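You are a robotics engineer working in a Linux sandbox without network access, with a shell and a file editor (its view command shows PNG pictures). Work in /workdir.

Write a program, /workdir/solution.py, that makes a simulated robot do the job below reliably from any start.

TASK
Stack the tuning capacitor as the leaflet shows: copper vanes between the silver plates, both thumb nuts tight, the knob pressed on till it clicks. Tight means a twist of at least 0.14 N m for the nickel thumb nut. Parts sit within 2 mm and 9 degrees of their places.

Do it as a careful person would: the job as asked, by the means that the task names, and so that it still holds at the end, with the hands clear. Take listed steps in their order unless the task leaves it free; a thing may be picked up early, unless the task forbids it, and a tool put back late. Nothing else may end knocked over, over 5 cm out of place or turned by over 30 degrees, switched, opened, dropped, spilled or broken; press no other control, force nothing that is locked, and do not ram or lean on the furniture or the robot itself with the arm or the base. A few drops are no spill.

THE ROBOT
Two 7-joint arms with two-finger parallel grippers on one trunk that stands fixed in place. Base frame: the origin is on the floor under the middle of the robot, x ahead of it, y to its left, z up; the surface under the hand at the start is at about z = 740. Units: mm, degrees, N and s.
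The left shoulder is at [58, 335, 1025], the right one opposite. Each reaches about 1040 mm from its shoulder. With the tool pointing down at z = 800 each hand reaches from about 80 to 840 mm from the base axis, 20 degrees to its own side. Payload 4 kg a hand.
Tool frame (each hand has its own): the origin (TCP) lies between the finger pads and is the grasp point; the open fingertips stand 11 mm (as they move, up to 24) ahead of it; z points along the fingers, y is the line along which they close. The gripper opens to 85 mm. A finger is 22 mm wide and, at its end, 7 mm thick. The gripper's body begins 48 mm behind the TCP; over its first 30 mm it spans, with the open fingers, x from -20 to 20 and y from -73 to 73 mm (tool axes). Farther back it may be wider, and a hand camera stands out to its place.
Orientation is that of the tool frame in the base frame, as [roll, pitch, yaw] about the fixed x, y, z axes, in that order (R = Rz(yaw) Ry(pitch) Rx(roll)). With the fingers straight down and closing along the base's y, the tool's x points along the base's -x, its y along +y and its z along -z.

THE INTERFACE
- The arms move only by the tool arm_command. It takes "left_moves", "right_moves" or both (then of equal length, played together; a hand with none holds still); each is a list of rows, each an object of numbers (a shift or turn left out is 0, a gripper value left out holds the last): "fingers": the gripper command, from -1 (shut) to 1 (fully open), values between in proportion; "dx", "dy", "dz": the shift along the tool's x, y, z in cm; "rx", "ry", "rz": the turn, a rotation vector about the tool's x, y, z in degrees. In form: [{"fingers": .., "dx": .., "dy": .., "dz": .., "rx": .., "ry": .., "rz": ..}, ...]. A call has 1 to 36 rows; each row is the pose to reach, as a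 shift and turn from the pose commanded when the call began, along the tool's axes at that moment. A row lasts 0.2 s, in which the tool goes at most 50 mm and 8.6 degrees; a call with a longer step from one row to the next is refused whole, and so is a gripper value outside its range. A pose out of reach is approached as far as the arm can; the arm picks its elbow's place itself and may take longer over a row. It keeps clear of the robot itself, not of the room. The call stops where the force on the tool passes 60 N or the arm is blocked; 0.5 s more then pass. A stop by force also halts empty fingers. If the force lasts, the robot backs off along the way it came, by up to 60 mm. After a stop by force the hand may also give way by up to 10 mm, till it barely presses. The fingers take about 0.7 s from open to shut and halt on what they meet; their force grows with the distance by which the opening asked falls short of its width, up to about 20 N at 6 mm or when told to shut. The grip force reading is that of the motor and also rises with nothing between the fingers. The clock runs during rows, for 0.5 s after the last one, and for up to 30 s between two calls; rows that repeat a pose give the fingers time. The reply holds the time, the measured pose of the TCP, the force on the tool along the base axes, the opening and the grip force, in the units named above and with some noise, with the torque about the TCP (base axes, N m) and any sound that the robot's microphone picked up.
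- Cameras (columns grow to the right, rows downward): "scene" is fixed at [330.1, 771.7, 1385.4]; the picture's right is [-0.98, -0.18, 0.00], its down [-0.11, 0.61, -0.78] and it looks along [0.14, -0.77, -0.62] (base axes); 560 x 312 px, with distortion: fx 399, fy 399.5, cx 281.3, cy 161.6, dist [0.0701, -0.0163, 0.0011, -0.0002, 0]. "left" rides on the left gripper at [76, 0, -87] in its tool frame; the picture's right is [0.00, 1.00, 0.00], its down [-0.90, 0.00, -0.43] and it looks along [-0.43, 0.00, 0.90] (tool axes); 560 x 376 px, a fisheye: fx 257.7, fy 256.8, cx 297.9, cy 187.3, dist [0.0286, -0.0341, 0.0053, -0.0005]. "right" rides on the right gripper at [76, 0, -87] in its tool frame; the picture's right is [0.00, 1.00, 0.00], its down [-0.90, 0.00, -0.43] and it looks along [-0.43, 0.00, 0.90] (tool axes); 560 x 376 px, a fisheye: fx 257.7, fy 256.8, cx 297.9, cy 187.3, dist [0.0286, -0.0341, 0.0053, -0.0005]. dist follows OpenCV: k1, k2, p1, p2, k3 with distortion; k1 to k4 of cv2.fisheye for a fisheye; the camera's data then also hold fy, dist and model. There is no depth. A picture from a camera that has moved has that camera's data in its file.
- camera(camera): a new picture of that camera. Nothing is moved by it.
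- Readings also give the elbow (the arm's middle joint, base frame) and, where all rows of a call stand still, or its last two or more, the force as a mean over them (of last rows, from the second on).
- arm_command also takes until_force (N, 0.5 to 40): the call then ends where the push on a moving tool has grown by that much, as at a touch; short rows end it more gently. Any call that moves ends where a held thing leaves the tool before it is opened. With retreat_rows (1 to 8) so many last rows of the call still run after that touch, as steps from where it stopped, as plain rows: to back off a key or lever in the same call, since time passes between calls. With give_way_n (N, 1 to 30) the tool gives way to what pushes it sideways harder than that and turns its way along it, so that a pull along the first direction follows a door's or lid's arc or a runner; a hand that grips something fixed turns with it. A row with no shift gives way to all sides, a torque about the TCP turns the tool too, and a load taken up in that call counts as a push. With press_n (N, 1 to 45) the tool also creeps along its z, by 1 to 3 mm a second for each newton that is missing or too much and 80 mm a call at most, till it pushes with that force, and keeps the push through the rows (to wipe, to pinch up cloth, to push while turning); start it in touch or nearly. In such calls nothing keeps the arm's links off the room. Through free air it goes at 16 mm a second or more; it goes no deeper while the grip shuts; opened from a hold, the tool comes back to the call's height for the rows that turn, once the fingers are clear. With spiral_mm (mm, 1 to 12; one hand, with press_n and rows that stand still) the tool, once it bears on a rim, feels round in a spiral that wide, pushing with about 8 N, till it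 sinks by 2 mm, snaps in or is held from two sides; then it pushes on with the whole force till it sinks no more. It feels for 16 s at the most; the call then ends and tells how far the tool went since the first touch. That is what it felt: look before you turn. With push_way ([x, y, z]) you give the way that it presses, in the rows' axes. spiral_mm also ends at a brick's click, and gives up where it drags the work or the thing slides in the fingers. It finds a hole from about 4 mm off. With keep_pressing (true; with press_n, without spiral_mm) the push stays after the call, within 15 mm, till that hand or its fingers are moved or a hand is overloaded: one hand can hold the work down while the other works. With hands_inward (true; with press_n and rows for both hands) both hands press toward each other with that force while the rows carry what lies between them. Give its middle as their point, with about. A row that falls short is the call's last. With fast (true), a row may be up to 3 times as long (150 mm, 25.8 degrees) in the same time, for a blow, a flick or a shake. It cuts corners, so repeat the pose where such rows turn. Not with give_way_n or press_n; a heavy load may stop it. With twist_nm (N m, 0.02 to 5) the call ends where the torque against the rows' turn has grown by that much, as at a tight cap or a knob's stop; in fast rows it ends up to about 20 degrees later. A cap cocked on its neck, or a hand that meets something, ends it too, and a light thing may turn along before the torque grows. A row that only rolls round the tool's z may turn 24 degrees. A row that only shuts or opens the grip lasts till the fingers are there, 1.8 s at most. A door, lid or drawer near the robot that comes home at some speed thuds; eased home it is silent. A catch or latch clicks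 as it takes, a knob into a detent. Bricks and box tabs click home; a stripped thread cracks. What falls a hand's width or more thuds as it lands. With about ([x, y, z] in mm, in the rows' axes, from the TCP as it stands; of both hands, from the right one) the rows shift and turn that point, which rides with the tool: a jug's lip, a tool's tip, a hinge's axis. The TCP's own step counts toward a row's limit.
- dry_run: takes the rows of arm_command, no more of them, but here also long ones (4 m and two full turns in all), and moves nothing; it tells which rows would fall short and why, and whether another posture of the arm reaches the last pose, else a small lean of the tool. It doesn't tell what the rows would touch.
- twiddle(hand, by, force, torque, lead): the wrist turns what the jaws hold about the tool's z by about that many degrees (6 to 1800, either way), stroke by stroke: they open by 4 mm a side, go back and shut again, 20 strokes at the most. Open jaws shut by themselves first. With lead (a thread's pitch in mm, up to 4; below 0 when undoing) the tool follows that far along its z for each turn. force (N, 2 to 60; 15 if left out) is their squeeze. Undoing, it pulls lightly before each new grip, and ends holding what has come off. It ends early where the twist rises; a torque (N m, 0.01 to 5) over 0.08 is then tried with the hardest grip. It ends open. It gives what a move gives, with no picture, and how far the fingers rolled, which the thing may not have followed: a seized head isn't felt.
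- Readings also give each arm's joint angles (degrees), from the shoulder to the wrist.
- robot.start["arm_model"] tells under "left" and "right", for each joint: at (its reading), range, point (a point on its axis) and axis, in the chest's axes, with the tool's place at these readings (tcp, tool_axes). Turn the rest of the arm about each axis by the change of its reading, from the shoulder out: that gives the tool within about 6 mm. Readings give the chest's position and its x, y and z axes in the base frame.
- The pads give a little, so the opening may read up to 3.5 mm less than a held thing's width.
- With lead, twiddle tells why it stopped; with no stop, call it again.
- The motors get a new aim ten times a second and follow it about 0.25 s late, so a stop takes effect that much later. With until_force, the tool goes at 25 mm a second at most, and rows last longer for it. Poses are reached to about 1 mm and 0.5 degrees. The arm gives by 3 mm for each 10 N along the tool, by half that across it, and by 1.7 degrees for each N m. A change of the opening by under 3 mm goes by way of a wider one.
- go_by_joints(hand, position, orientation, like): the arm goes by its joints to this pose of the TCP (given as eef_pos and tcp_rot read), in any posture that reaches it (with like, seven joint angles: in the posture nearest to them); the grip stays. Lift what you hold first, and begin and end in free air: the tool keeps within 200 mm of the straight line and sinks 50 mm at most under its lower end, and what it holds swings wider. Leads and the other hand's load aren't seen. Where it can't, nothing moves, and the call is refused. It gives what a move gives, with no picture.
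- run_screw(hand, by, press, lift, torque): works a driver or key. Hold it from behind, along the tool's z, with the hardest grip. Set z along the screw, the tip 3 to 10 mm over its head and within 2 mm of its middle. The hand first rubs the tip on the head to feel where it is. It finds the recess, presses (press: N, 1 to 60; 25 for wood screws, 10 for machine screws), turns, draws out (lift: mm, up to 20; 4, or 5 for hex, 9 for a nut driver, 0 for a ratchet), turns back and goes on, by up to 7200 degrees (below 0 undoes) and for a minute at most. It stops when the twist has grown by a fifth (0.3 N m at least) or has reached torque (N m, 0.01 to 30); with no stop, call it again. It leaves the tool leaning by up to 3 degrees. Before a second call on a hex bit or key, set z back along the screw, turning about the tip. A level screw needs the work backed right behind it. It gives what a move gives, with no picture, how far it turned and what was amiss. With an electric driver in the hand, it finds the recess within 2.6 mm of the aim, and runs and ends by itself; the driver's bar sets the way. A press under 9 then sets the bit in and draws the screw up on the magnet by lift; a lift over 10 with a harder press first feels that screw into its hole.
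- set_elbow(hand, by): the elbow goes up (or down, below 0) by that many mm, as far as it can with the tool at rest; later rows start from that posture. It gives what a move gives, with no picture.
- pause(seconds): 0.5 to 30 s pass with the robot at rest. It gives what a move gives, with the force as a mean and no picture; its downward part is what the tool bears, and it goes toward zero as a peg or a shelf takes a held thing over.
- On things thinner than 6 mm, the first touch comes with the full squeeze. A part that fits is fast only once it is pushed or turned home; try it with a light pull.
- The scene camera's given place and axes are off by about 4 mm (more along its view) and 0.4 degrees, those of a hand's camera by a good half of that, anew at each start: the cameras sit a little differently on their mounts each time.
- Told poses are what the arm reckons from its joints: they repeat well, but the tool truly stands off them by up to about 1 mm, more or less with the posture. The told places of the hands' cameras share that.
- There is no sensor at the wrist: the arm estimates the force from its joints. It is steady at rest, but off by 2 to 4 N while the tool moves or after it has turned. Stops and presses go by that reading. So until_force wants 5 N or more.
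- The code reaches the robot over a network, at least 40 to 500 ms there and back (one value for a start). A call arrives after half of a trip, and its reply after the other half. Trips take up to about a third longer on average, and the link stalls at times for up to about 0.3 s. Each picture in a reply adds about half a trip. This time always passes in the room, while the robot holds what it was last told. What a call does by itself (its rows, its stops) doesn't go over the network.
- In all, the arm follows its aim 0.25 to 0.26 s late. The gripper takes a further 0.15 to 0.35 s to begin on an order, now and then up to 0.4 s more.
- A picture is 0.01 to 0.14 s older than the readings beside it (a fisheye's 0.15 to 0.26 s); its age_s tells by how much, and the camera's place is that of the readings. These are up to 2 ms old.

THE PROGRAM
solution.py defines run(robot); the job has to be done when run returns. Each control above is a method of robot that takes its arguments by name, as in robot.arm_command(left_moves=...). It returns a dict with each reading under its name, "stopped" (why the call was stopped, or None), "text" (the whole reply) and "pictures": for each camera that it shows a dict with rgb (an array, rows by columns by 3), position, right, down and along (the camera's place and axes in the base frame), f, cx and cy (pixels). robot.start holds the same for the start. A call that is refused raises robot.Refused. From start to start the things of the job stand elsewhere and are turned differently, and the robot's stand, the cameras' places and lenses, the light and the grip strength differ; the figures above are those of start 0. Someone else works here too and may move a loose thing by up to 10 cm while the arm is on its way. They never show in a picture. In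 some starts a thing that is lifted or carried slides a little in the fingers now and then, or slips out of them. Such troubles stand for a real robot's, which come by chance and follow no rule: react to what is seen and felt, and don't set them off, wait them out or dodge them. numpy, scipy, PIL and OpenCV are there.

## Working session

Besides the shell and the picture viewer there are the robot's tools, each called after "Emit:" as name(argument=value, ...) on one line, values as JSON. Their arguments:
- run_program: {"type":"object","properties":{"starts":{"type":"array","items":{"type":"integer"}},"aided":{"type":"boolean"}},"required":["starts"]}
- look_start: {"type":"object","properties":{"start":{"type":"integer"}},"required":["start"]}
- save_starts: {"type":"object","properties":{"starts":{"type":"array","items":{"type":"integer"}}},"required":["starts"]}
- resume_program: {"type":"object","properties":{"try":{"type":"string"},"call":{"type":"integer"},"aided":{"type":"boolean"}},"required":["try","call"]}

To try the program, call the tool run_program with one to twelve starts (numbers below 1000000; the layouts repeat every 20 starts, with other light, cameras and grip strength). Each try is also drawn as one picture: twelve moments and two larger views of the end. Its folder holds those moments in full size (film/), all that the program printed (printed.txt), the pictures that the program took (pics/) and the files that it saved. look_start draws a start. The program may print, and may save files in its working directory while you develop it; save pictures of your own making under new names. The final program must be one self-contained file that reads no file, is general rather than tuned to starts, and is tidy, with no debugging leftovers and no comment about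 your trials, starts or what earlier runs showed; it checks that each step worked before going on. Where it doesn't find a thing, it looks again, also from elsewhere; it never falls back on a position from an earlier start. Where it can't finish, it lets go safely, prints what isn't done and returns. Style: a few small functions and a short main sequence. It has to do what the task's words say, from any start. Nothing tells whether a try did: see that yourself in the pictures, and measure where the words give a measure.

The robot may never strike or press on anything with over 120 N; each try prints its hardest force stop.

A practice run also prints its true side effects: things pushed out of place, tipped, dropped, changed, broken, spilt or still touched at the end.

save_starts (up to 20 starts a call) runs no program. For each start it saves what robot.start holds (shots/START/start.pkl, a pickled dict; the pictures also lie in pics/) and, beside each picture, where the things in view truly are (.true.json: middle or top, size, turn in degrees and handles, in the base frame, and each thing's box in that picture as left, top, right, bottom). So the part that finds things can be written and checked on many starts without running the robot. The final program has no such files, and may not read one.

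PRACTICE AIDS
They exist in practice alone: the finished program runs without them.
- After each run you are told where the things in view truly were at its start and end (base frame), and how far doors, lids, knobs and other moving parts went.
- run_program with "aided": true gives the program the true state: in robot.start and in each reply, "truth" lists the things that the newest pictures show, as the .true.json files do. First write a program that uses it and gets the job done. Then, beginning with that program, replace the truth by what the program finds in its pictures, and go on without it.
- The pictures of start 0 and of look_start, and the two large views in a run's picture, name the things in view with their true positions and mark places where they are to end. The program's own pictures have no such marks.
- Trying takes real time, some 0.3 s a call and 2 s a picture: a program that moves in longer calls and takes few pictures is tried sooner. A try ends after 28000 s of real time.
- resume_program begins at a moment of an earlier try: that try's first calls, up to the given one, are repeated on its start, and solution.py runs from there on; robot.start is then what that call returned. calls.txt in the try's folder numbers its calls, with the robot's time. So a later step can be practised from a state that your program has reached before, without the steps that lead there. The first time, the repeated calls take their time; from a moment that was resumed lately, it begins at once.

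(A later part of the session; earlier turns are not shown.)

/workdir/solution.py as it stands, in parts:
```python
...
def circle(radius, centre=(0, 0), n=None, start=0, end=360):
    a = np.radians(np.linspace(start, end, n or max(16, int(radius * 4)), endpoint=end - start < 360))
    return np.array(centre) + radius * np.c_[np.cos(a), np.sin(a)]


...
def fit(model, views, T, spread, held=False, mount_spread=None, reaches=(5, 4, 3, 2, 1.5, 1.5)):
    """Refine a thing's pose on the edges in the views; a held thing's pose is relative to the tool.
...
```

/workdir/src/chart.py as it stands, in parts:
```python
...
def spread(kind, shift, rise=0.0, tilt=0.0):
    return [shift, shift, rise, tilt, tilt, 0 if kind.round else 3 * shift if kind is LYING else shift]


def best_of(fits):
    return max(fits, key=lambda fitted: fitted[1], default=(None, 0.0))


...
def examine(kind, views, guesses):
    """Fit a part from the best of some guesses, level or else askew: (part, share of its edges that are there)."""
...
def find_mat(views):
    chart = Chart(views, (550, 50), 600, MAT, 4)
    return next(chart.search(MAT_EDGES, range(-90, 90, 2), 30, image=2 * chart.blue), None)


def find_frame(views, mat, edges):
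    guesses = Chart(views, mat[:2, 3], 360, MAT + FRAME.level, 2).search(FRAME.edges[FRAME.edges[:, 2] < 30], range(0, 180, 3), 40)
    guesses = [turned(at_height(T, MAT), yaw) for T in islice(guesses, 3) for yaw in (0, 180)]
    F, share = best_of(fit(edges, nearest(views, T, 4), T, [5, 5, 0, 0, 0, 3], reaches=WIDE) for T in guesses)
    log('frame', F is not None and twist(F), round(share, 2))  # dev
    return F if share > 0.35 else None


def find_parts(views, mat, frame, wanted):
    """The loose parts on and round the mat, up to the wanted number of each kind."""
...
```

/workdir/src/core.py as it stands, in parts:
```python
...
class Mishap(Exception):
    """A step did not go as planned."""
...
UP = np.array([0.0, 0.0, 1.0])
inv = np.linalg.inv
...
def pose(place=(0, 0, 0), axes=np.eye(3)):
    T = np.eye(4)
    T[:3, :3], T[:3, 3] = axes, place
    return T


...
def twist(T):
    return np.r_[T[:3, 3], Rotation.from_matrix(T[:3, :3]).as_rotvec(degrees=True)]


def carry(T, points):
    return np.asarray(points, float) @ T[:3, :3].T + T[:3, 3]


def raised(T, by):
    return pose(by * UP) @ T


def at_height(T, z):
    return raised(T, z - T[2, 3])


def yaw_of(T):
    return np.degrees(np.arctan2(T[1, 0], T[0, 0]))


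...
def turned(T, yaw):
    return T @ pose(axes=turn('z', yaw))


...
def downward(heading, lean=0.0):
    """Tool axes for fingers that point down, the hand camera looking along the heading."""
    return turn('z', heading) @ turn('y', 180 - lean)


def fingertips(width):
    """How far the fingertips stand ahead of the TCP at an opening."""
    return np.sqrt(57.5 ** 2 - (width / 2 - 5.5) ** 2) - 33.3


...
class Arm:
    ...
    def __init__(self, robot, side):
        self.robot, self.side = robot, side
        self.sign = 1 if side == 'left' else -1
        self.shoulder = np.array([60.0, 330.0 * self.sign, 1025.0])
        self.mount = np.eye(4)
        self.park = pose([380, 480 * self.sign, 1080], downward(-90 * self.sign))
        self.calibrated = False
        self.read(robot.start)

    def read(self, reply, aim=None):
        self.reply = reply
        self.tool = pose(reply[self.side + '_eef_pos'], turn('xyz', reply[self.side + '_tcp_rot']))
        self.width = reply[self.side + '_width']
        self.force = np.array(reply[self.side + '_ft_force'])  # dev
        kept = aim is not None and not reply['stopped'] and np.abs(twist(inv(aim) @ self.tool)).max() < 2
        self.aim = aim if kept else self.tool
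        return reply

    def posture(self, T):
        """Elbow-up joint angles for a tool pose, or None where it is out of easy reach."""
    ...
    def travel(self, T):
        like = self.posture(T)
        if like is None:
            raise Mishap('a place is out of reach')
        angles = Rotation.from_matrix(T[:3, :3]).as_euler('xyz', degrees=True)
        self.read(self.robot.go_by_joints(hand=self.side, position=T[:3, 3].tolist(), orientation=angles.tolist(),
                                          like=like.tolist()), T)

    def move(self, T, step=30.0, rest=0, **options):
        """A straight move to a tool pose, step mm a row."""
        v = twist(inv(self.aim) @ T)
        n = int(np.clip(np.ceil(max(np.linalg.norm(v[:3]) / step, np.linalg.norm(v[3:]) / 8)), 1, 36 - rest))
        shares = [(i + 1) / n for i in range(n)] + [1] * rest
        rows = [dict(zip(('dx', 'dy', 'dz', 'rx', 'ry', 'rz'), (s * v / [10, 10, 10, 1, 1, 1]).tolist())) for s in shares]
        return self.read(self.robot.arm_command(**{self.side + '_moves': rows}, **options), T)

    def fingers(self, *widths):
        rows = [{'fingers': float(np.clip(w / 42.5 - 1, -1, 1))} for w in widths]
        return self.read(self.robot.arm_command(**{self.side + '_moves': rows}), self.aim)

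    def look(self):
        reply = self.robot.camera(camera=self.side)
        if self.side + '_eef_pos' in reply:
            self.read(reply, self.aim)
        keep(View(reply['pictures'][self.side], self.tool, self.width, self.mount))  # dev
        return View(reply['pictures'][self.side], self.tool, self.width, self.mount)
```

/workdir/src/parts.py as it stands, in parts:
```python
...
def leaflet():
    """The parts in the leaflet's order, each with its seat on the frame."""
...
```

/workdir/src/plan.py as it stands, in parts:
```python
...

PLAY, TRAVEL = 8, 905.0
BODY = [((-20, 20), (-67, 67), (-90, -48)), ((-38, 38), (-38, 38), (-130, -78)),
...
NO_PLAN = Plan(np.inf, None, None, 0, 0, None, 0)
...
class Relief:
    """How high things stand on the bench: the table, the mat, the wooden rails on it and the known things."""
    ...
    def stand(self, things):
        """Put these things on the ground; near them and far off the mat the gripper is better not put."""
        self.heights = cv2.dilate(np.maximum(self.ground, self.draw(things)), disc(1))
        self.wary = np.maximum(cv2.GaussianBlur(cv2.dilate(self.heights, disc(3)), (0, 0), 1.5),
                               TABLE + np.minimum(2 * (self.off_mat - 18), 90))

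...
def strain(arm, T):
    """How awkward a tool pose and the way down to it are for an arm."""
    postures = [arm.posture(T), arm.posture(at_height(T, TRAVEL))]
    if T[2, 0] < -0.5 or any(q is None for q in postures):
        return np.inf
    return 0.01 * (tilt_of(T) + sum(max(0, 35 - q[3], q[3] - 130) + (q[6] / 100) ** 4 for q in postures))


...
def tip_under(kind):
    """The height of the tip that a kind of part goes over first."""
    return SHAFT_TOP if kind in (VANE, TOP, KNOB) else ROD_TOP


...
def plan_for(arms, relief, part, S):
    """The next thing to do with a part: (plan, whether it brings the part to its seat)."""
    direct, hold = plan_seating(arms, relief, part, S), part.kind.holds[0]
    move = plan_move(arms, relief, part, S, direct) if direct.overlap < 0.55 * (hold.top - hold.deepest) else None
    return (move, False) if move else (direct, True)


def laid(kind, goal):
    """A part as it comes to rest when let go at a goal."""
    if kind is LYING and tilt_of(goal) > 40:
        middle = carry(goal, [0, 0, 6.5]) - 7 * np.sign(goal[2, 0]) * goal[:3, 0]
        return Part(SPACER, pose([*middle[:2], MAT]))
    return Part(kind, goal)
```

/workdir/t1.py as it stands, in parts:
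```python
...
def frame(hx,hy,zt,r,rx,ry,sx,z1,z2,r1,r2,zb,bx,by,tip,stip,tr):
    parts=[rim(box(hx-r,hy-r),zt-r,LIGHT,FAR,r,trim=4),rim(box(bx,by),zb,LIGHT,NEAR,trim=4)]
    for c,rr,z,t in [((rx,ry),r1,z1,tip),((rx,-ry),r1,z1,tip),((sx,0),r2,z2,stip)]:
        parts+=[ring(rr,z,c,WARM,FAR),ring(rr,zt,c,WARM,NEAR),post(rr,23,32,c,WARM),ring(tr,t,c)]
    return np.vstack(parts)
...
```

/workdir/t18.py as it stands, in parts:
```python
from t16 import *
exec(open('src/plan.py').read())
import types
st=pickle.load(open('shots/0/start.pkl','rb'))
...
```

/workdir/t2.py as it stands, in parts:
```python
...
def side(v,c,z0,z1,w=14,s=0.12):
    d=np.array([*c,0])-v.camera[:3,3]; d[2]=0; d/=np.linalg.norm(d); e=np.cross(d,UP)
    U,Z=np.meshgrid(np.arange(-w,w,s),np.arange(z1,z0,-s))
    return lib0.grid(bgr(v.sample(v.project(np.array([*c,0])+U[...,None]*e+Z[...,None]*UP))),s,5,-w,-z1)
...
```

```bash
cd /workdir && python - <<'E'
s=open('src/plan.py').read()
s=s.replace('''    if T[2, 0] < -0.5 or any(q is None for q in postures):
''','''    by_other_arm = np.linalg.norm(T[:2, 3] - arm.shoulder[:2] * (1, -1)) < 280
    if by_other_arm or not -0.5 < T[2, 0] < 0.86 or any(q is None for q in postures):
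''')
open('src/plan.py','w').write(s)
s=open('src/core.py').read()
s=s.replace('''        self.reply = reply
''','''        self.reply, self.stopped = reply, reply.get('stopped')
        self.clicked |= 'snap' in str(reply.get('heard'))
''').replace("not reply['stopped'] and","not self.stopped and").replace("        self.calibrated = False\n","        self.calibrated = self.clicked = False\n")
s=s.replace('''        self.aim = aim if kept else self.tool
''','''        self.aim = aim if kept else self.tool
        trace(self)  # dev
''')
open('src/core.py','w').write(s)
E
cat > src/job.py <<'E'


# ---------------------------------------------------------------- the work

Held = namedtuple('Held', 'kind pose width origin')


def lookout(arm, spot, height):
    """A tool pose whose camera looks down on a spot, or on the nearest place that the arm can."""
    for share in np.linspace(0, 1, 21):
        T = pose([0, 0, height], downward(180, -15))
        T[:2, 3] = (1 - share) * np.array(spot) + share * np.array([520, 100]) - carry(T, [76, 0, -87])[:2]
        if arm.posture(T) is not None:
            return T


def camera_over(T):
    """The tool pose that brings the camera to where the fingers were."""
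    return at_height(T @ pose([-76, 0, 0]), T[2, 3])


class Job:
    def __init__(self, robot):
        self.robot = robot
        self.arms = [Arm(robot, 'left'), Arm(robot, 'right')]
        self.arm = self.held = self.frame = None
        self.todo, self.stack, self.parts, self.surveys = list(leaflet()), [], [], 0

    # -- moving

    def use(self, arm):
        """Park the other arm."""
        if arm is not self.arm:
            self.arms.sort(key=lambda other: other is not arm)
            self.withdraw(self.arms[1])
            self.arm = arm

    def rise(self, arm):
        if arm.aim[2, 3] < TRAVEL - 5:
            arm.move(raised(arm.aim, 10), step=5)
            arm.move(at_height(arm.aim, TRAVEL))

    def withdraw(self, arm):
        self.rise(arm)
        arm.travel(arm.park)

    def check_hold(self):
        if self.held and self.arm.width < self.held.width - 3:
            kind, self.held = self.held.kind, None
            raise Mishap(f'the {kind.name} slipped out of the fingers')

    def go_above(self, T):
        self.rise(self.arm)
        self.check_hold()
        self.arm.travel(at_height(T, max(TRAVEL, T[2, 3])))
        self.check_hold()

    def look_from(self, T):
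        self.arm.move(T, rest=2)
        self.check_hold()
        return self.arm.look()

    def view_at(self, T):
        self.go_above(T)
        return self.look_from(self.arm.aim)

    # -- looking

    def frame_edges(self):
        return FRAME.edges if self.stack else np.vstack([FRAME.edges, COLLAR_EDGES])

    def calibrate(self):
        """Find how the hand camera sits on its mount, from views of the frame from all round."""
        arm = self.arm
        away = np.degrees(np.arctan2(*(self.frame[:2, 3] - arm.shoulder[:2])[::-1]))
        poses = [pose([*self.frame[:2, 3], TRAVEL], downward(away + heading)) for heading in (45, 135, 225, 315)]
        views = [self.view_at(T) for T in poses if arm.posture(T) is not None]
        if len(views) > 2:
            views.append(self.look_from(camera_over(arm.aim)))
            F, share = fit(self.frame_edges(), views, self.frame, [5, 5, 0.05, 0, 0, 3],
                           mount_spread=[3, 3, 3, 0.3, 0.3, 0.3], reaches=(8, 6, 5, 4, 3, 3, 2, 1.5, 1.5))
            log('calibrate', arm.side, twist(F), round(share, 2), twist(inv(views[0].told) @ views[0].camera))  # dev
            if share < 0.4:
                raise Mishap('the frame is not where it was')
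            self.frame, arm.mount = F, inv(views[0].told) @ views[0].camera
        arm.calibrated = True

    def survey(self):
        """Find the mat, the frame and the loose parts, each time from other places."""
        self.use(next(arm for arm in self.arms if arm.side == 'left'))
        arm, aside = self.arm, 40 * circle(1, n=5)[2 * self.surveys % 5] * (self.surveys > 0)
        self.surveys += 1
        self.rise(arm)
        arm.fingers(85)
        mat = find_mat([self.view_at(lookout(arm, (520, 80) + 2 * aside, 1060))])
        if mat is None:
            raise Mishap('the mat was not found')
        spots = ((-100, 190), (-100, 0), (-100, -190), (120, -190), (120, 0), (120, 190))
        views = [self.view_at(lookout(arm, carry(mat, [*spot, 0])[:2] + aside, 930)) for spot in spots]
        self.frame = find_frame(views, mat, self.frame_edges())
        if self.frame is None:
            raise Mishap('the frame was not found')
        if not arm.calibrated:
            self.calibrate()
        for view in views:
            view.camera = view.told @ arm.mount
        mat = fit(MAT_EDGES, views, mat, [6, 6, 0, 0, 0, 2], reaches=(10, 8) + WIDE)[0]
        self.parts = find_parts(views, mat, self.frame, Counter(step.kind for step in self.todo))
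        self.relief = Relief(views, mat, self.things())

    def things(self):
        return [Part(FRAME, self.frame), *[Part(kind, self.frame @ seat) for kind, seat in self.stack], *self.parts]

    def refit_frame(self, views):
        F, share = best_of(fit(FRAME.edges, views, self.frame, [3, 3, 1, 0, 0, 2], reaches=r) for r in (NARROW, WIDE))
        log('  frame', twist(inv(self.frame) @ F), round(share, 2))  # dev
        if share < 0.35:
            raise Mishap('the frame is not where it was')
        self.frame = F

    def seated(self, kind, seat):
        """Look whether a part lies on its seat."""
        view, S = self.look_from(at_height(self.arm.aim, TRAVEL - 10)), self.frame @ seat
        P, share = fit(kind.edges, [view], S, [0.5, 0.5, 3, 0, 0, 0 if kind.round else 2])
        log('  seated', twist(inv(S) @ P), round(share, 2))  # dev
        return share > 0.5 and abs(P[2, 3] - S[2, 3]) < 2.5

    # -- handling

    def ready(self, plan):
        if plan.arm is None:
            raise Mishap('a part lies where the fingers cannot take it')
        self.use(plan.arm)
        if not plan.arm.calibrated:
            self.calibrate()

    def inspect(self, part, plan):
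        """Look at a part from above: the part as it is, and the view."""
        self.ready(plan)
        self.arm.fingers(85)
        view = self.view_at(part.pose @ plan.grip)
        seen, share = examine(SPACER if part.kind is LYING else part.kind, [view], [part.pose])
        log('  inspect', seen.kind.name, seen.kind is LYING, twist(inv(part.pose) @ seen.pose), round(share, 2))  # dev
        if share < 0.55:
            raise Mishap(f'the {part.kind.name} is not where it was')
        return seen, view

    def pick(self, part, plan, views):
        arm, (kind, P) = self.arm, part
        self.go_above(P @ plan.grip)
        arm.fingers(plan.width + PLAY)
        views = views + [self.look_from(raised(P @ plan.grip, 25))]
        P, share = fit(kind.edges, views, P, spread(kind, 3, 0.5), reaches=WIDE if kind is LYING else NARROW)
        log('  near', twist(inv(part.pose) @ P), round(share, 2))  # dev
        if share < (0.25 if kind is LYING else 0.45):
            raise Mishap(f'the {kind.name} is not where it was')
        T = P @ plan.grip
        arm.move(raised(T, 14))
        arm.move(raised(T, -2.5 * (plan.overlap < 2)), step=2, until_force=6)
        if arm.tool[2, 3] > T[2, 3] + 2.5:
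            raise Mishap(f'the fingers met something by the {kind.name}')
        if arm.stopped:
            arm.move(raised(arm.aim, 1))
        arm.fingers(0)
        if abs(arm.width - plan.width) > 4.5:
            raise Mishap(f'the fingers did not take the {kind.name}')
        H, share = fit(kind.edges, [arm.look()], inv(arm.tool) @ P, spread(kind, 2, 0.1), held=True)
        log('  held', twist(inv(P) @ arm.tool @ H), round(share, 2), 'width', arm.width)  # dev
        self.held = Held(kind, H, arm.width, arm.tool)

    def release(self):
        self.arm.fingers(self.arm.width + PLAY + 1)
        self.held = None
        self.rise(self.arm)

    def set_down(self, T):
        """Put the held part down, the tool ending at a pose or where the part touches."""
        arm = self.arm
        if np.abs(twist(inv(arm.aim) @ T)).max() < 25:
            arm.move(raised(arm.aim, 12), step=4)
        else:
            self.go_above(T)
        arm.move(raised(T, 12))
        self.check_hold()
        arm.move(raised(T, -1), step=2, until_force=5)
        self.release()

    def settle(self, T):
        """Come to rest at a pose more exactly than a single move does."""
        for _ in range(4):
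            self.arm.move(T, rest=1)
            if np.hypot(*(self.arm.tool[:2, 3] - T[:2, 3])) < 0.45:
                break
            self.arm.move(raised(T, 1.5))

    def refit_held(self, views):
        kind, H = self.held.kind, self.held.pose
        same, share = fit(kind.edges, views, H, [0.3, 0.3, 0.1, 0, 0, 0 if kind.round else 0.5], held=True)
        slid, better = fit(kind.edges, views, H, [0.3, 0.3, 3, 6, 6, 0 if kind.round else 2], held=True, reaches=(10, 8) + WIDE)
        log('  same', twist(inv(H) @ same), round(share, 2), 'slid', twist(inv(H) @ slid), round(better, 2))  # dev
        moved = np.linalg.norm(twist(inv(H) @ same)[:3]) > 0.6 or better > share + 0.1
        self.held = self.held._replace(pose=slid if moved else same)

    def thread(self, seat, drop):
        """Bring the held part over its rods or shaft and let it down to its seat."""
        arm, kind = self.arm, self.held.kind
        tip = tip_under(kind)

        def tool(z):
            return self.frame @ at_height(seat, z) @ inv(self.held.pose)

        self.go_above(tool(tip + 15))
        for attempt in range(3):
            views = [self.look_from(T) for T in (camera_over(tool(tip + 22)), tool(tip + 22))]
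            self.refit_frame(views)
            self.refit_held(views)
            arm.move(tool(tip + 8))
            self.settle(tool(tip + 2.5))
            arm.move(tool(tip - 8), step=0.8, until_force=6)
            self.check_hold()
            if arm.tool[2, 3] < tool(tip - 5)[2, 3]:
                break
            log('  BLOCKED at', arm.tool[2, 3] - tool(tip)[2, 3]); arm.look()  # dev
            arm.move(tool(tip + 22), step=5)
        else:
            raise Mishap(f'the {kind.name} does not go on')
        self.held = self.held._replace(origin=None)
        arm.clicked = False
        if kind is KNOB:
            arm.move(tool(seat[2, 3] - 3), step=0.8, until_force=10)
        else:
            arm.move(tool(seat[2, 3] + drop + 0.7), step=3, until_force=8)
        log('  down', arm.tool[2, 3] - tool(seat[2, 3])[2, 3], arm.stopped, arm.clicked)  # dev
        self.release()

    def tighten(self, seat):
        """Run a nut down its rod till it is tight."""
        for _ in range(6):
            S = self.frame @ seat
            grips = [(arm, pose(S[:3, 3] + (2.5 + fingertips(22)) * UP, downward(h))) for arm in self.arms for h in ALL_ROUND]
            arm, T = min(grips, key=lambda g: strain(*g) + 0.4 * (g[0] is not self.arm))
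            self.ready(NO_PLAN._replace(arm=arm))
            self.go_above(T)
            arm.fingers(22 + PLAY + 2)
            views = [self.look_from(V) for V in (camera_over(raised(T, 35)), raised(T, 35))]
            self.refit_frame(views)
            P, share = best_of(fit(NUT.edges, views, raised(self.frame @ seat, z), [0.5, 0.5, 3, 0, 0, 0]) for z in (0, 3, 6))
            log('  nut', twist(inv(self.frame @ seat) @ P), round(share, 2))  # dev
            if share < 0.45:
                raise Mishap('the thumb nut is not on its rod')
            T = pose(P[:3, 3] - S[:3, 3]) @ T
            self.settle(raised(T, 14))
            arm.move(T, step=3, until_force=8)
            reply = arm.read(self.robot.twiddle(hand=arm.side, by=1440, force=20, torque=TWIST, lead=1.0))
            log('  twiddle', reply['text'].split('\n')[-3:], arm.tool[2, 3] - T[2, 3])  # dev
            tight = 'torque asked' in str(arm.stopped)
            self.rise(arm)
            if tight:
                return
        raise Mishap('the thumb nut does not come tight')

    def fetch(self, kind, seat):
        """Take up the handiest part of a kind so that it can go on its seat, moving it first if need be: its plan."""
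        alike = [part for part in self.parts if part.kind.name == kind.name]
        if not alike:
            raise Mishap(f'no {kind.name} was found')
        part = min(alike, key=lambda part: np.linalg.norm(part.pose[:2, 3] - self.frame[:2, 3]))
        self.parts = [other for other in self.parts if other is not part]
        self.relief.stand(self.things())
        for _ in range(4):
            part, view = self.inspect(part, plan_for(self.arms, self.relief, part, self.frame @ seat)[0])
            plan, final = plan_for(self.arms, self.relief, part, self.frame @ seat)
            log('  plan', final, describe(plan, part.pose))  # dev
            if plan.arm is self.arm:
                self.pick(part, plan, [view])
                if final:
                    return plan
                self.set_down(plan.goal @ plan.grip)
                part = laid(part.kind, plan.goal)
        raise Mishap(f'the {kind.name} cannot be taken well')

    def place(self, kind, seat):
        start = raised(seat, 5.5) if kind is NUT else seat
        plan = self.fetch(kind, start)
        self.thread(turned(start, yaw_of(inv(self.frame @ start) @ plan.goal) if kind.round else 0), plan.drop)
        if kind is NUT:
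            self.tighten(seat)
        if not self.seated(kind, seat) or (kind is KNOB and not self.arm.clicked):
            raise Mishap(f'the {kind.name} is not on its seat')

    def let_go(self):
        """Put back what is held, and lift the hand."""
        if self.held and self.held.origin is not None:
            self.rise(self.arm)
            self.set_down(self.held.origin)
        elif self.arm and self.arm.aim[2, 3] < TRAVEL - 40:
            self.release()

    def do_next(self):
        """Do the leaflet's next step, looking round anew after each mishap: whether it is done."""
        kind, seat = self.todo[0]
        for attempt in range(6):
            log('STEP', len(self.stack), kind.name, attempt, self.arms[0].reply['t'])  # dev
            try:
                if attempt or not self.surveys:
                    self.let_go()
                    self.survey()
                self.place(kind, seat)
                self.stack.append(self.todo.pop(0))
                return True
            except (Mishap, self.robot.Refused) as trouble:
                log('MISHAP', trouble, self.arms[0].reply['t'])  # dev
                print(f'Step {len(self.stack) + 1}: {trouble}')
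        return False

    def finish(self):
        self.let_go()
        for arm in self.arms:
            self.withdraw(arm)


def run(robot):
    job = Job(robot)
    while job.todo and job.do_next():
        pass
    job.finish()
    print('Not done: ' + ', '.join(step.kind.name for step in job.todo) if job.todo else 'The capacitor is stacked.')
E
sed -i 's/^PLAY, TRAVEL = 8, 905.0/PLAY, TRAVEL, TWIST = 8, 905.0, 0.2/' src/plan.py
cat > src/dbg.py <<'E'


import pickle as _pk
np.set_printoptions(precision=2, suppress=True, linewidth=200)
_N = [0]
def log(*a):
    with open('log.txt', 'a') as f:
        print(*a, file=f)
    with open('trace.txt', 'a') as f:
        print(*a, file=f)
def trace(arm):
    r = arm.reply
    with open('trace.txt', 'a') as f:
        print('      .', r.get('t'), arm.side[0], arm.tool[:3, 3], 'w', arm.width, 'F', arm.force, r.get('stopped') or '', r.get('heard') or '', file=f)
def keep(v):
    _N[0] += 1
    _pk.dump((v.lens, v.tool, v.camera, v.width), open(f'v{_N[0]:03d}.pkl', 'wb'))
    with open('trace.txt', 'a') as f:
        print('      view', _N[0], file=f)
def describe(p, P):
    if p.arm is None: return 'NONE'
    def hl(T): return f"h{np.degrees(np.arctan2(-T[1,0],-T[0,0])):.0f}/l{np.degrees(np.arcsin(-T[2,0])):.0f}"
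    return f"{P[:3,3].round()} {p.arm.side[0]} c{p.cost:.1f} w{p.width} ov{p.overlap:.1f} at{carry(p.grip,[0,0,fingertips(p.width)])[:2].round()} {hl(P@p.grip)}>{hl(p.goal@p.grip)} drop{p.drop:.1f} v{_N[0]}"
E
cat > build.py <<'E'
import sys
s=''.join(open(f'src/{n}.py').read() for n in 'core vis parts chart plan job'.split())
if 'final' in sys.argv:
    s=''.join(l for l in s.splitlines(True) if not l.rstrip().endswith('# dev'))
else:
    s+=open('src/dbg.py').read()
    for extra in sys.argv[1:]: s+='\n'+open(extra).read()
open('solution.py','w').write(s); compile(s,'solution.py','exec'); print(len(s.splitlines()),'lines')
E
python build.py; python -m pyflakes solution.py 2>&1 | head; python t18.py odd 2 9
```

```text
1032 lines
python3.13: No module named pyflakesTraceback (most recent call last):
  File "/workdir/t18.py", line 5, in <module>
    rb=types.SimpleNamespace(start=st); L,R=Arm(rb,'left'),Arm(rb,'right')
                                            ~~~^^^^^^^^^^^
  File "<string>", line 130, in __init__
  File "<string>", line 140, in read
NameError: name 'trace' is not defined. Did you forget to import 'trace'?
```

```bash
cd /workdir && sed -i 's/^import types/import types\ndef trace(a): pass/' t18.py && python t18.py odd 2 9
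```

```text
Traceback (most recent call last):
  File "/workdir/t18.py", line 6, in <module>
    rb=types.SimpleNamespace(start=st); L,R=Arm(rb,'left'),Arm(rb,'right')
                                            ~~~^^^^^^^^^^^
  File "<string>", line 130, in __init__
  File "<string>", line 140, in read
NameError: name 'trace' is not defined. Did you forget to import 'trace'?
```

Emit:
run_program(starts=[0,2,3,18])

```text
start 0: the program ran to its end; ended at 2072 s after 1001 calls; force stops 0; side effects: none; picture: runs/013_start0/film.png
truly, at the start (base frame, mm): capacitor frame middle [456.0, 85.0, 802.0], turned -90.0 degrees; fixed plate middle [325.0, 280.0, 761.0], turned -90.0 degrees; brass spacer middle [512.0, 202.0, 756.0], turned -178.0 degrees; brass spacer middle [287.0, 88.0, 756.0], turned 138.0 degrees; copper moving vane middle [326.0, -120.0, 757.0], turned -90.0 degrees; fixed plate middle [395.0, 280.0, 761.0], turned -90.0 degrees; brass spacer middle [259.0, 43.0, 745.0], turned 17.0 degrees; brass spacer middle [276.0, -106.0, 756.0], turned -81.0 degrees; copper moving vane middle [414.0, -120.0, 757.0], turned -90.0 degrees; fixed plate middle [465.0, 280.0, 761.0], turned -90.0 degrees; brass spacer middle [242.0, 296.0, 745.0], turned -60.0 degrees; brass spacer middle [342.0, 106.0, 756.0], turned 83.0 degrees; copper moving vane middle [502.0, -120.0, 757.0], turned -90.0 degrees; fixed plate middle [535.0, 280.0, 761.0], turned -90.0 degrees; brass spacer middle [276.0, 218.0, 756.0], turned 110.0 degrees; brass spacer middle [339.0, 199.0, 756.0], turned 153.0 degrees
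truly, at the end (base frame, mm): capacitor frame middle [447.0, 78.0, 802.0], turned -98.0 degrees; fixed plate middle [464.0, 75.0, 818.0], turned -99.0 degrees; copper moving vane middle [450.0, 77.0, 817.0], turned -98.0 degrees; fixed plate middle [464.0, 75.0, 795.0], turned -98.0 degrees; fixed plate middle [464.0, 75.0, 784.0], turned -99.0 degrees; fixed plate middle [464.0, 75.0, 806.0], turned -99.0 degrees; top plate middle [446.0, 78.0, 833.0], turned -99.0 degrees; nickel thumb nut middle [455.0, 31.0, 841.0], turned -129.0 degrees; nickel thumb nut middle [469.0, 120.0, 841.0], turned 159.0 degrees; skirted knob middle [465.0, -33.0, 761.0], turned -90.0 degrees; blue t-shirt middle [472.0, 538.0, 788.0], its own corners (two of the hem, then the upper outer ends) [[464.0, 632.0, 748.0], [491.0, 528.0, 746.0], [343.0, 618.0, 756.0], [532.0, 608.0, 745.0]], the middle of its top edge [440.0, 427.0, 748.0], 12% lying open; folded blue t-shirt middle [434.0, -364.0, 769.0], turned -89.0 degrees; wash basket middle [450.0, 530.0, 765.0], turned -180.0 degrees; folded blue t-shirt middle [451.0, -359.0, 749.0], turned -91.0 degrees
Step 8: the copper vane slipped out of the fingers
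Step 17: the thumb nut does not go on
Step 18: the frame is not where it was
Step 18: no thumb nut was found
Step 18: no thumb nut was found
Step 18: no thumb nut was found
Step 18: no thumb nut was found
Step 18: no thumb nut was found
Not done: thumb nut, knob

start 2: the program ran to its end; ended at 758 s after 441 calls; force stops 0; side effects: none; picture: runs/013_start2/film.png
truly, at the start (base frame, mm): capacitor frame middle [456.0, 85.0, 802.0], turned -90.0 degrees; fixed plate middle [325.0, 280.0, 761.0], turned -90.0 degrees; brass spacer middle [234.0, 320.0, 746.0], turned -29.0 degrees; brass spacer middle [577.0, -10.0, 756.0], turned -160.0 degrees; copper moving vane middle [326.0, -120.0, 757.0], turned -90.0 degrees; fixed plate middle [395.0, 280.0, 761.0], turned -90.0 degrees; brass spacer middle [239.0, -71.0, 745.0], turned -27.0 degrees; brass spacer middle [272.0, 205.0, 756.0], turned -109.0 degrees; copper moving vane middle [414.0, -120.0, 757.0], turned -90.0 degrees; fixed plate middle [465.0, 280.0, 761.0], turned -90.0 degrees; brass spacer middle [466.0, 183.0, 756.0], turned -34.0 degrees; brass spacer middle [525.0, -53.0, 756.0], turned 66.0 degrees; copper moving vane middle [502.0, -120.0, 757.0], turned -90.0 degrees; fixed plate middle [535.0, 280.0, 761.0], turned -90.0 degrees; brass spacer middle [257.0, 274.0, 746.0], turned -71.0 degrees; brass spacer middle [545.0, -23.0, 756.0], turned 87.0 degrees
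truly, at the end (base frame, mm): capacitor frame middle [456.0, 85.0, 802.0], turned -90.0 degrees; fixed plate middle [325.0, 280.0, 761.0], turned -90.0 degrees; brass spacer middle [234.0, 320.0, 746.0], turned -29.0 degrees; brass spacer middle [327.0, 79.0, 756.0], turned -162.0 degrees; copper moving vane middle [326.0, -120.0, 757.0], turned -90.0 degrees; fixed plate middle [395.0, 280.0, 761.0], turned -90.0 degrees; brass spacer middle [239.0, -71.0, 745.0], turned -27.0 degrees; brass spacer middle [272.0, 205.0, 756.0], turned -109.0 degrees; copper moving vane middle [414.0, -120.0, 757.0], turned -90.0 degrees; fixed plate middle [465.0, 280.0, 761.0], turned -90.0 degrees; brass spacer middle [466.0, 183.0, 756.0], turned -33.0 degrees; brass spacer middle [379.0, 6.0, 756.0], turned 67.0 degrees; copper moving vane middle [502.0, -120.0, 757.0], turned -90.0 degrees; fixed plate middle [473.0, 85.0, 784.0], turned -90.0 degrees; brass spacer middle [257.0, 274.0, 746.0], turned -71.0 degrees; brass spacer middle [545.0, -23.0, 756.0], turned 87.0 degrees
Step 1: the frame is not where it was
Step 2: the spacer is not where it was
Step 2: the fingers did not take the spacer
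Step 2: the spacer cannot be taken well
Step 2: the spacer does not go on
Step 2: the spacer is not where it was
Step 2: the spacer is not where it was
Not done: spacer, spacer, copper vane, silver plate, spacer, spacer, copper vane, silver plate, spacer, spacer, copper vane, silver plate, spacer, spacer, top plate, thumb nut, thumb nut, knob

start 3: the program ran to its end; ended at 1450 s after 828 calls; force stops 0; side effects: none; picture: runs/013_start3/film.png
truly, at the start (base frame, mm): capacitor frame middle [456.0, 85.0, 802.0], turned -90.0 degrees; fixed plate middle [325.0, 280.0, 761.0], turned -90.0 degrees; brass spacer middle [516.0, -14.0, 756.0], turned 147.0 degrees; brass spacer middle [542.0, 173.0, 756.0], turned -77.0 degrees; copper moving vane middle [318.0, -126.0, 757.0], turned 26.0 degrees; fixed plate middle [395.0, 280.0, 761.0], turned -90.0 degrees; brass spacer middle [258.0, 61.0, 745.0], turned -4.0 degrees; brass spacer middle [304.0, 7.0, 756.0], turned 79.0 degrees; copper moving vane middle [414.0, -120.0, 757.0], turned -90.0 degrees; fixed plate middle [465.0, 280.0, 761.0], turned -90.0 degrees; brass spacer middle [242.0, -50.0, 745.0], turned 48.0 degrees; brass spacer middle [365.0, 202.0, 756.0], turned -149.0 degrees; copper moving vane middle [502.0, -120.0, 757.0], turned -90.0 degrees; fixed plate middle [535.0, 280.0, 761.0], turned -90.0 degrees; brass spacer middle [549.0, -45.0, 756.0], turned 10.0 degrees; brass spacer middle [452.0, 190.0, 756.0], turned 27.0 degrees
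truly, at the end (base frame, mm): capacitor frame middle [456.0, 85.0, 802.0], turned -90.0 degrees; fixed plate middle [473.0, 85.0, 818.0], turned -90.0 degrees; copper moving vane middle [460.0, 85.0, 817.0], turned -90.0 degrees; fixed plate middle [473.0, 85.0, 795.0], turned -90.0 degrees; copper moving vane middle [459.0, 85.0, 806.0], turned -90.0 degrees; fixed plate middle [473.0, 85.0, 784.0], turned -90.0 degrees; copper moving vane middle [460.0, 85.0, 794.0], turned -90.0 degrees; fixed plate middle [473.0, 85.0, 806.0], turned -90.0 degrees; top plate middle [455.0, 85.0, 833.0], turned -90.0 degrees; nickel thumb nut middle [471.0, 40.0, 841.0], turned -109.0 degrees; nickel thumb nut middle [471.0, 130.0, 841.0], turned -136.0 degrees; skirted knob middle [443.0, 85.0, 853.0], turned -75.0 degrees; blue t-shirt middle [473.0, 538.0, 788.0], its own corners (two of the hem, then the upper outer ends) [[464.0, 632.0, 748.0], [492.0, 528.0, 746.0], [343.0, 618.0, 756.0], [532.0, 607.0, 745.0]], the middle of its top edge [440.0, 427.0, 748.0], 12% lying open; folded blue t-shirt middle [434.0, -364.0, 769.0], turned -89.0 degrees; wash basket middle [450.0, 530.0, 765.0], turned 180.0 degrees; folded blue t-shirt middle [451.0, -359.0, 749.0], turned -91.0 degrees
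Step 3: the fingers did not take the spacer
The capacitor is stacked.

start 18: the program ran to its end; ended at 2129 s after 1006 calls; force stops 0; side effects: none; picture: runs/013_start18/film.png
truly, at the start (base frame, mm): capacitor frame middle [525.0, 91.0, 802.0], turned -163.0 degrees; fixed plate middle [525.0, 280.0, 761.0], turned -90.0 degrees; brass spacer middle [473.0, 230.0, 756.0], turned -1.0 degrees; brass spacer middle [782.0, 192.0, 756.0], turned 127.0 degrees; copper moving vane middle [526.0, -120.0, 757.0], turned -90.0 degrees; fixed plate middle [595.0, 280.0, 761.0], turned -90.0 degrees; brass spacer middle [462.0, 260.0, 746.0], turned -61.0 degrees; brass spacer middle [808.0, 149.0, 745.0], turned 6.0 degrees; copper moving vane middle [614.0, -120.0, 757.0], turned -90.0 degrees; fixed plate middle [665.0, 280.0, 761.0], turned -90.0 degrees; brass spacer middle [640.0, 176.0, 756.0], turned -86.0 degrees; brass spacer middle [743.0, -52.0, 756.0], turned 140.0 degrees; copper moving vane middle [702.0, -120.0, 757.0], turned -90.0 degrees; fixed plate middle [735.0, 280.0, 761.0], turned -90.0 degrees; brass spacer middle [441.0, -73.0, 745.0], turned 54.0 degrees; brass spacer middle [448.0, 327.0, 745.0], turned 16.0 degrees
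truly, at the end (base frame, mm): capacitor frame middle [525.0, 90.0, 802.0], turned -163.0 degrees; fixed plate middle [530.0, 74.0, 784.0], turned -163.0 degrees; fixed plate middle [530.0, 74.0, 795.0], turned -163.0 degrees; fixed plate middle [530.0, 74.0, 806.0], turned -163.0 degrees; fixed plate middle [529.0, 74.0, 818.0], turned -163.0 degrees; top plate middle [525.0, 91.0, 833.0], turned -163.0 degrees; nickel thumb nut middle [486.0, 63.0, 841.0], turned -118.0 degrees; nickel thumb nut middle [572.0, 89.0, 841.0], turned -83.0 degrees; skirted knob middle [521.0, 103.0, 853.0], turned -88.0 degrees; folded blue t-shirt middle [634.0, -364.0, 769.0], turned -89.0 degrees; blue t-shirt middle [672.0, 538.0, 788.0], its own corners (two of the hem, then the upper outer ends) [[664.0, 633.0, 748.0], [691.0, 528.0, 746.0], [543.0, 619.0, 756.0], [732.0, 608.0, 745.0]], the middle of its top edge [640.0, 428.0, 748.0], 12% lying open; wash basket middle [650.0, 530.0, 765.0], turned -180.0 degrees; folded blue t-shirt middle [651.0, -359.0, 749.0], turned -91.0 degrees
Step 6: the spacer is not where it was
Step 6: the spacer is not where it was
Step 6: the spacer is not where it was
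Step 17: the fingers did not take the thumb nut
Step 19: the knob does not go on
The capacitor is stacked.
```

```bash
cd /workdir; cut -c1-170 runs/013_start2/log.txt | grep -v "found\|brassy" | head -90
```

```text
STEP 0 silver plate 0 0.0
frame [ 714.75 -282.95  751.      0.      0.     90.34] 0.44
  inspect silver plate False [-0.67 -1.22  0.    0.    0.   -0.18] 0.98
  plan False [532. 278. 765.] l c1.0 w36 ov8.0 at[2. 0.] h90/l1>h150/l0 drop7.1 v8
  near [-0.07 -0.   -0.31  0.    0.   -0.05] 0.92
  held [-0.24  0.45 -0.02 -0.    0.   -0.24] 0.84 width 36.1
calibrate right [ 710.91 -286.36  751.      0.      0.     90.17] 0.06 [ 2.17  2.79  3.68 -0.06  0.08  0.02]
MISHAP the frame is not where it was 120.6
STEP 0 silver plate 1 120.6
frame [454.95  85.61 751.     0.     0.     0.13] 0.42
calibrate right [455.16  85.56 751.     0.     0.     0.13] 0.8 [ 1.83 -0.29  2.42 -0.1   0.14  0.14]
  inspect silver plate False [-0.32  1.83 -0.    0.   -0.    0.31] 0.96
  plan True [356. 146. 762.] r c1.2 w36 ov7.4 at[ 2. 26.] h-30/l7>h-90/l0 drop4.4 v28
  near [ 0.14 -0.08 -0.5   0.   -0.   -0.09] 0.78
  held [ 0.08  0.85 -0.01 -0.    0.   -0.03] 0.69 width 36.1
  frame [-0.01 -0.17  0.02  0.    0.   -0.06] 0.8
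  same [ 0.22  0.07 -0.02  0.   -0.    0.12] 0.51 slid [ 0.06 -0.28 -2.01  0.55 -2.78 -0.51] 0.88
  down 5.2406112856361915 None False
  seated [-0.17 -0.14  0.32  0.    0.   -0.05] 0.9
STEP 1 spacer 0 244.1
  inspect spacer True [ -2.02  -1.37   0.     0.     0.   178.63] 0.0
MISHAP the spacer is not where it was 255.2
STEP 1 spacer 1 255.2
frame [ 715.11 -283.44  751.      0.      0.    -89.53] 0.56
  inspect spacer False [0.21 0.93 0.   0.   0.   0.  ] 0.95
  plan False [576. -10. 751.] l c0.7 w13 ov9.0 at[0. 0.] h150/l0>h150/l0 drop0.0 v42
  near [-0.75  0.26  0.21  0.    0.    0.  ] 0.82
  held [-0.86  0.68  0.   -0.    0.    0.  ] 0.75 width 12.9
  inspect spacer False [-0.21 -0.09  0.    0.    0.    0.  ] 0.92
  plan False [360. 141. 751.] l c0.7 w13 ov9.0 at[0. 0.] h150/l0>h150/l0 drop0.0 v45
  near [-0.95  0.57  0.18  0.    0.    0.  ] 0.82
  held [-0.37  0.24  0.   -0.    0.   -0.  ] 0.69 width 12.9
  inspect spacer False [ 0.59 -1.11  0.    0.    0.    0.  ] 0.94
  plan False [361. 140. 751.] l c0.7 w13 ov9.0 at[0. 0.] h150/l0>h150/l0 drop0.0 v48
  near [-0.   -0.01  0.03  0.    0.    0.  ] 0.48
MISHAP the fingers did not take the spacer 373.1
STEP 1 spacer 2 373.1
frame [ 714.96 -282.98  751.      0.      0.     89.9 ] 0.61
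  inspect spacer False [ 0.69 -0.82  0.    0.    0.    0.  ] 0.94
  plan False [524. -53. 751.] l c0.7 w13 ov9.0 at[0. 0.] h135/l0>h135/l0 drop0.0 v57
  near [-0.38  0.32  0.13  0.    0.    0.  ] 0.67
  held [-1.04  0.32  0.   -0.   -0.    0.  ] 0.65 width 12.0
  inspect spacer False [ 0.21 -0.76  0.    0.    0.    0.  ] 0.92
  plan False [378.   6. 751.] l c0.7 w13 ov9.0 at[0. 0.] h135/l0>h135/l0 drop0.0 v60
  near [-1.    0.46  0.15  0.    0.    0.  ] 0.8
  held [-0.56  0.54  0.    0.   -0.    0.  ] 0.63 width 12.0
  inspect spacer False [ 1.2  -0.59  0.    0.    0.    0.  ] 0.92
  plan False [379.   6. 751.] l c0.7 w13 ov9.0 at[0. 0.] h135/l0>h135/l0 drop0.0 v63
  near [-0.91  0.49  0.16  0.    0.    0.  ] 0.82
  held [-0.24  0.42  0.   -0.   -0.    0.  ] 0.63 width 12.0
  inspect spacer False [ 0.65 -0.42  0.    0.    0.    0.  ] 0.92
  plan False [379.   6. 751.] l c0.7 w13 ov9.0 at[0. 0.] h135/l0>h135/l0 drop0.0 v66
  near [-0.63  0.17  0.18  0.    0.    0.  ] 0.82
  held [-0.67  1.13  0.   -0.   -0.    0.  ] 0.69 width 12.0
MISHAP the spacer cannot be taken well 512.9
STEP 1 spacer 3 512.9
frame [453.9   82.47 751.     0.     0.    -0.54] 0.54
  inspect spacer False [ 0.43 -0.38  0.    0.    0.   -0.  ] 0.94
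  plan True [465. 182. 751.] l c0.9 w13 ov9.0 at[0. 0.] h126/l0>h74/l0 drop0.0 v76
  near [ 0.34  0.03  0.16  0.    0.   -0.  ] 0.7
  held [ 0.28  1.67  0.   -0.   -0.    0.  ] 0.52 width 12.0
  frame [0.42 1.51 3.17 0.   0.   0.35] 0.98
  same [ 0.02  0.02  0.   -0.   -0.    0.  ] 0.52 slid [-0.   -0.04 -0.15 -1.62 -0.05  0.  ] 0.53
  BLOCKED at -3.7016822035027417
  frame [ 0.15 -0.26  0.22  0.    0.    0.02] 0.97
  same [-0.04  0.01  0.   -0.   -0.    0.  ] 0.49 slid [-0.01 -0.05 -0.21 -1.46 -0.29  0.  ] 0.56
  BLOCKED at -4.0198091338503446
  frame [-0.01  0.25 -0.12  0.    0.    0.15] 0.98
  same [ 0.01 -0.06 -0.   -0.   -0.    0.  ] 0.5 slid [-0.02 -0.05 -0.45 -1.56  0.17  0.  ] 0.51
  BLOCKED at -3.704027205649936
MISHAP the spacer does not go on 625.7
STEP 1 spacer 4 625.7
frame [456.03  85.26 751.     0.     0.    -0.31] 0.53
  inspect spacer True [ 1.91 -1.5   0.    0.    0.    0.12] 0.0
MISHAP the spacer is not where it was 688.8
STEP 1 spacer 5 688.8
frame [455.68  84.53 751.     0.     0.    -0.44] 0.44
  inspect spacer True [ -0.68   2.24   0.     0.     0.   173.46] 0.0
MISHAP the spacer is not where it was 745.6
```

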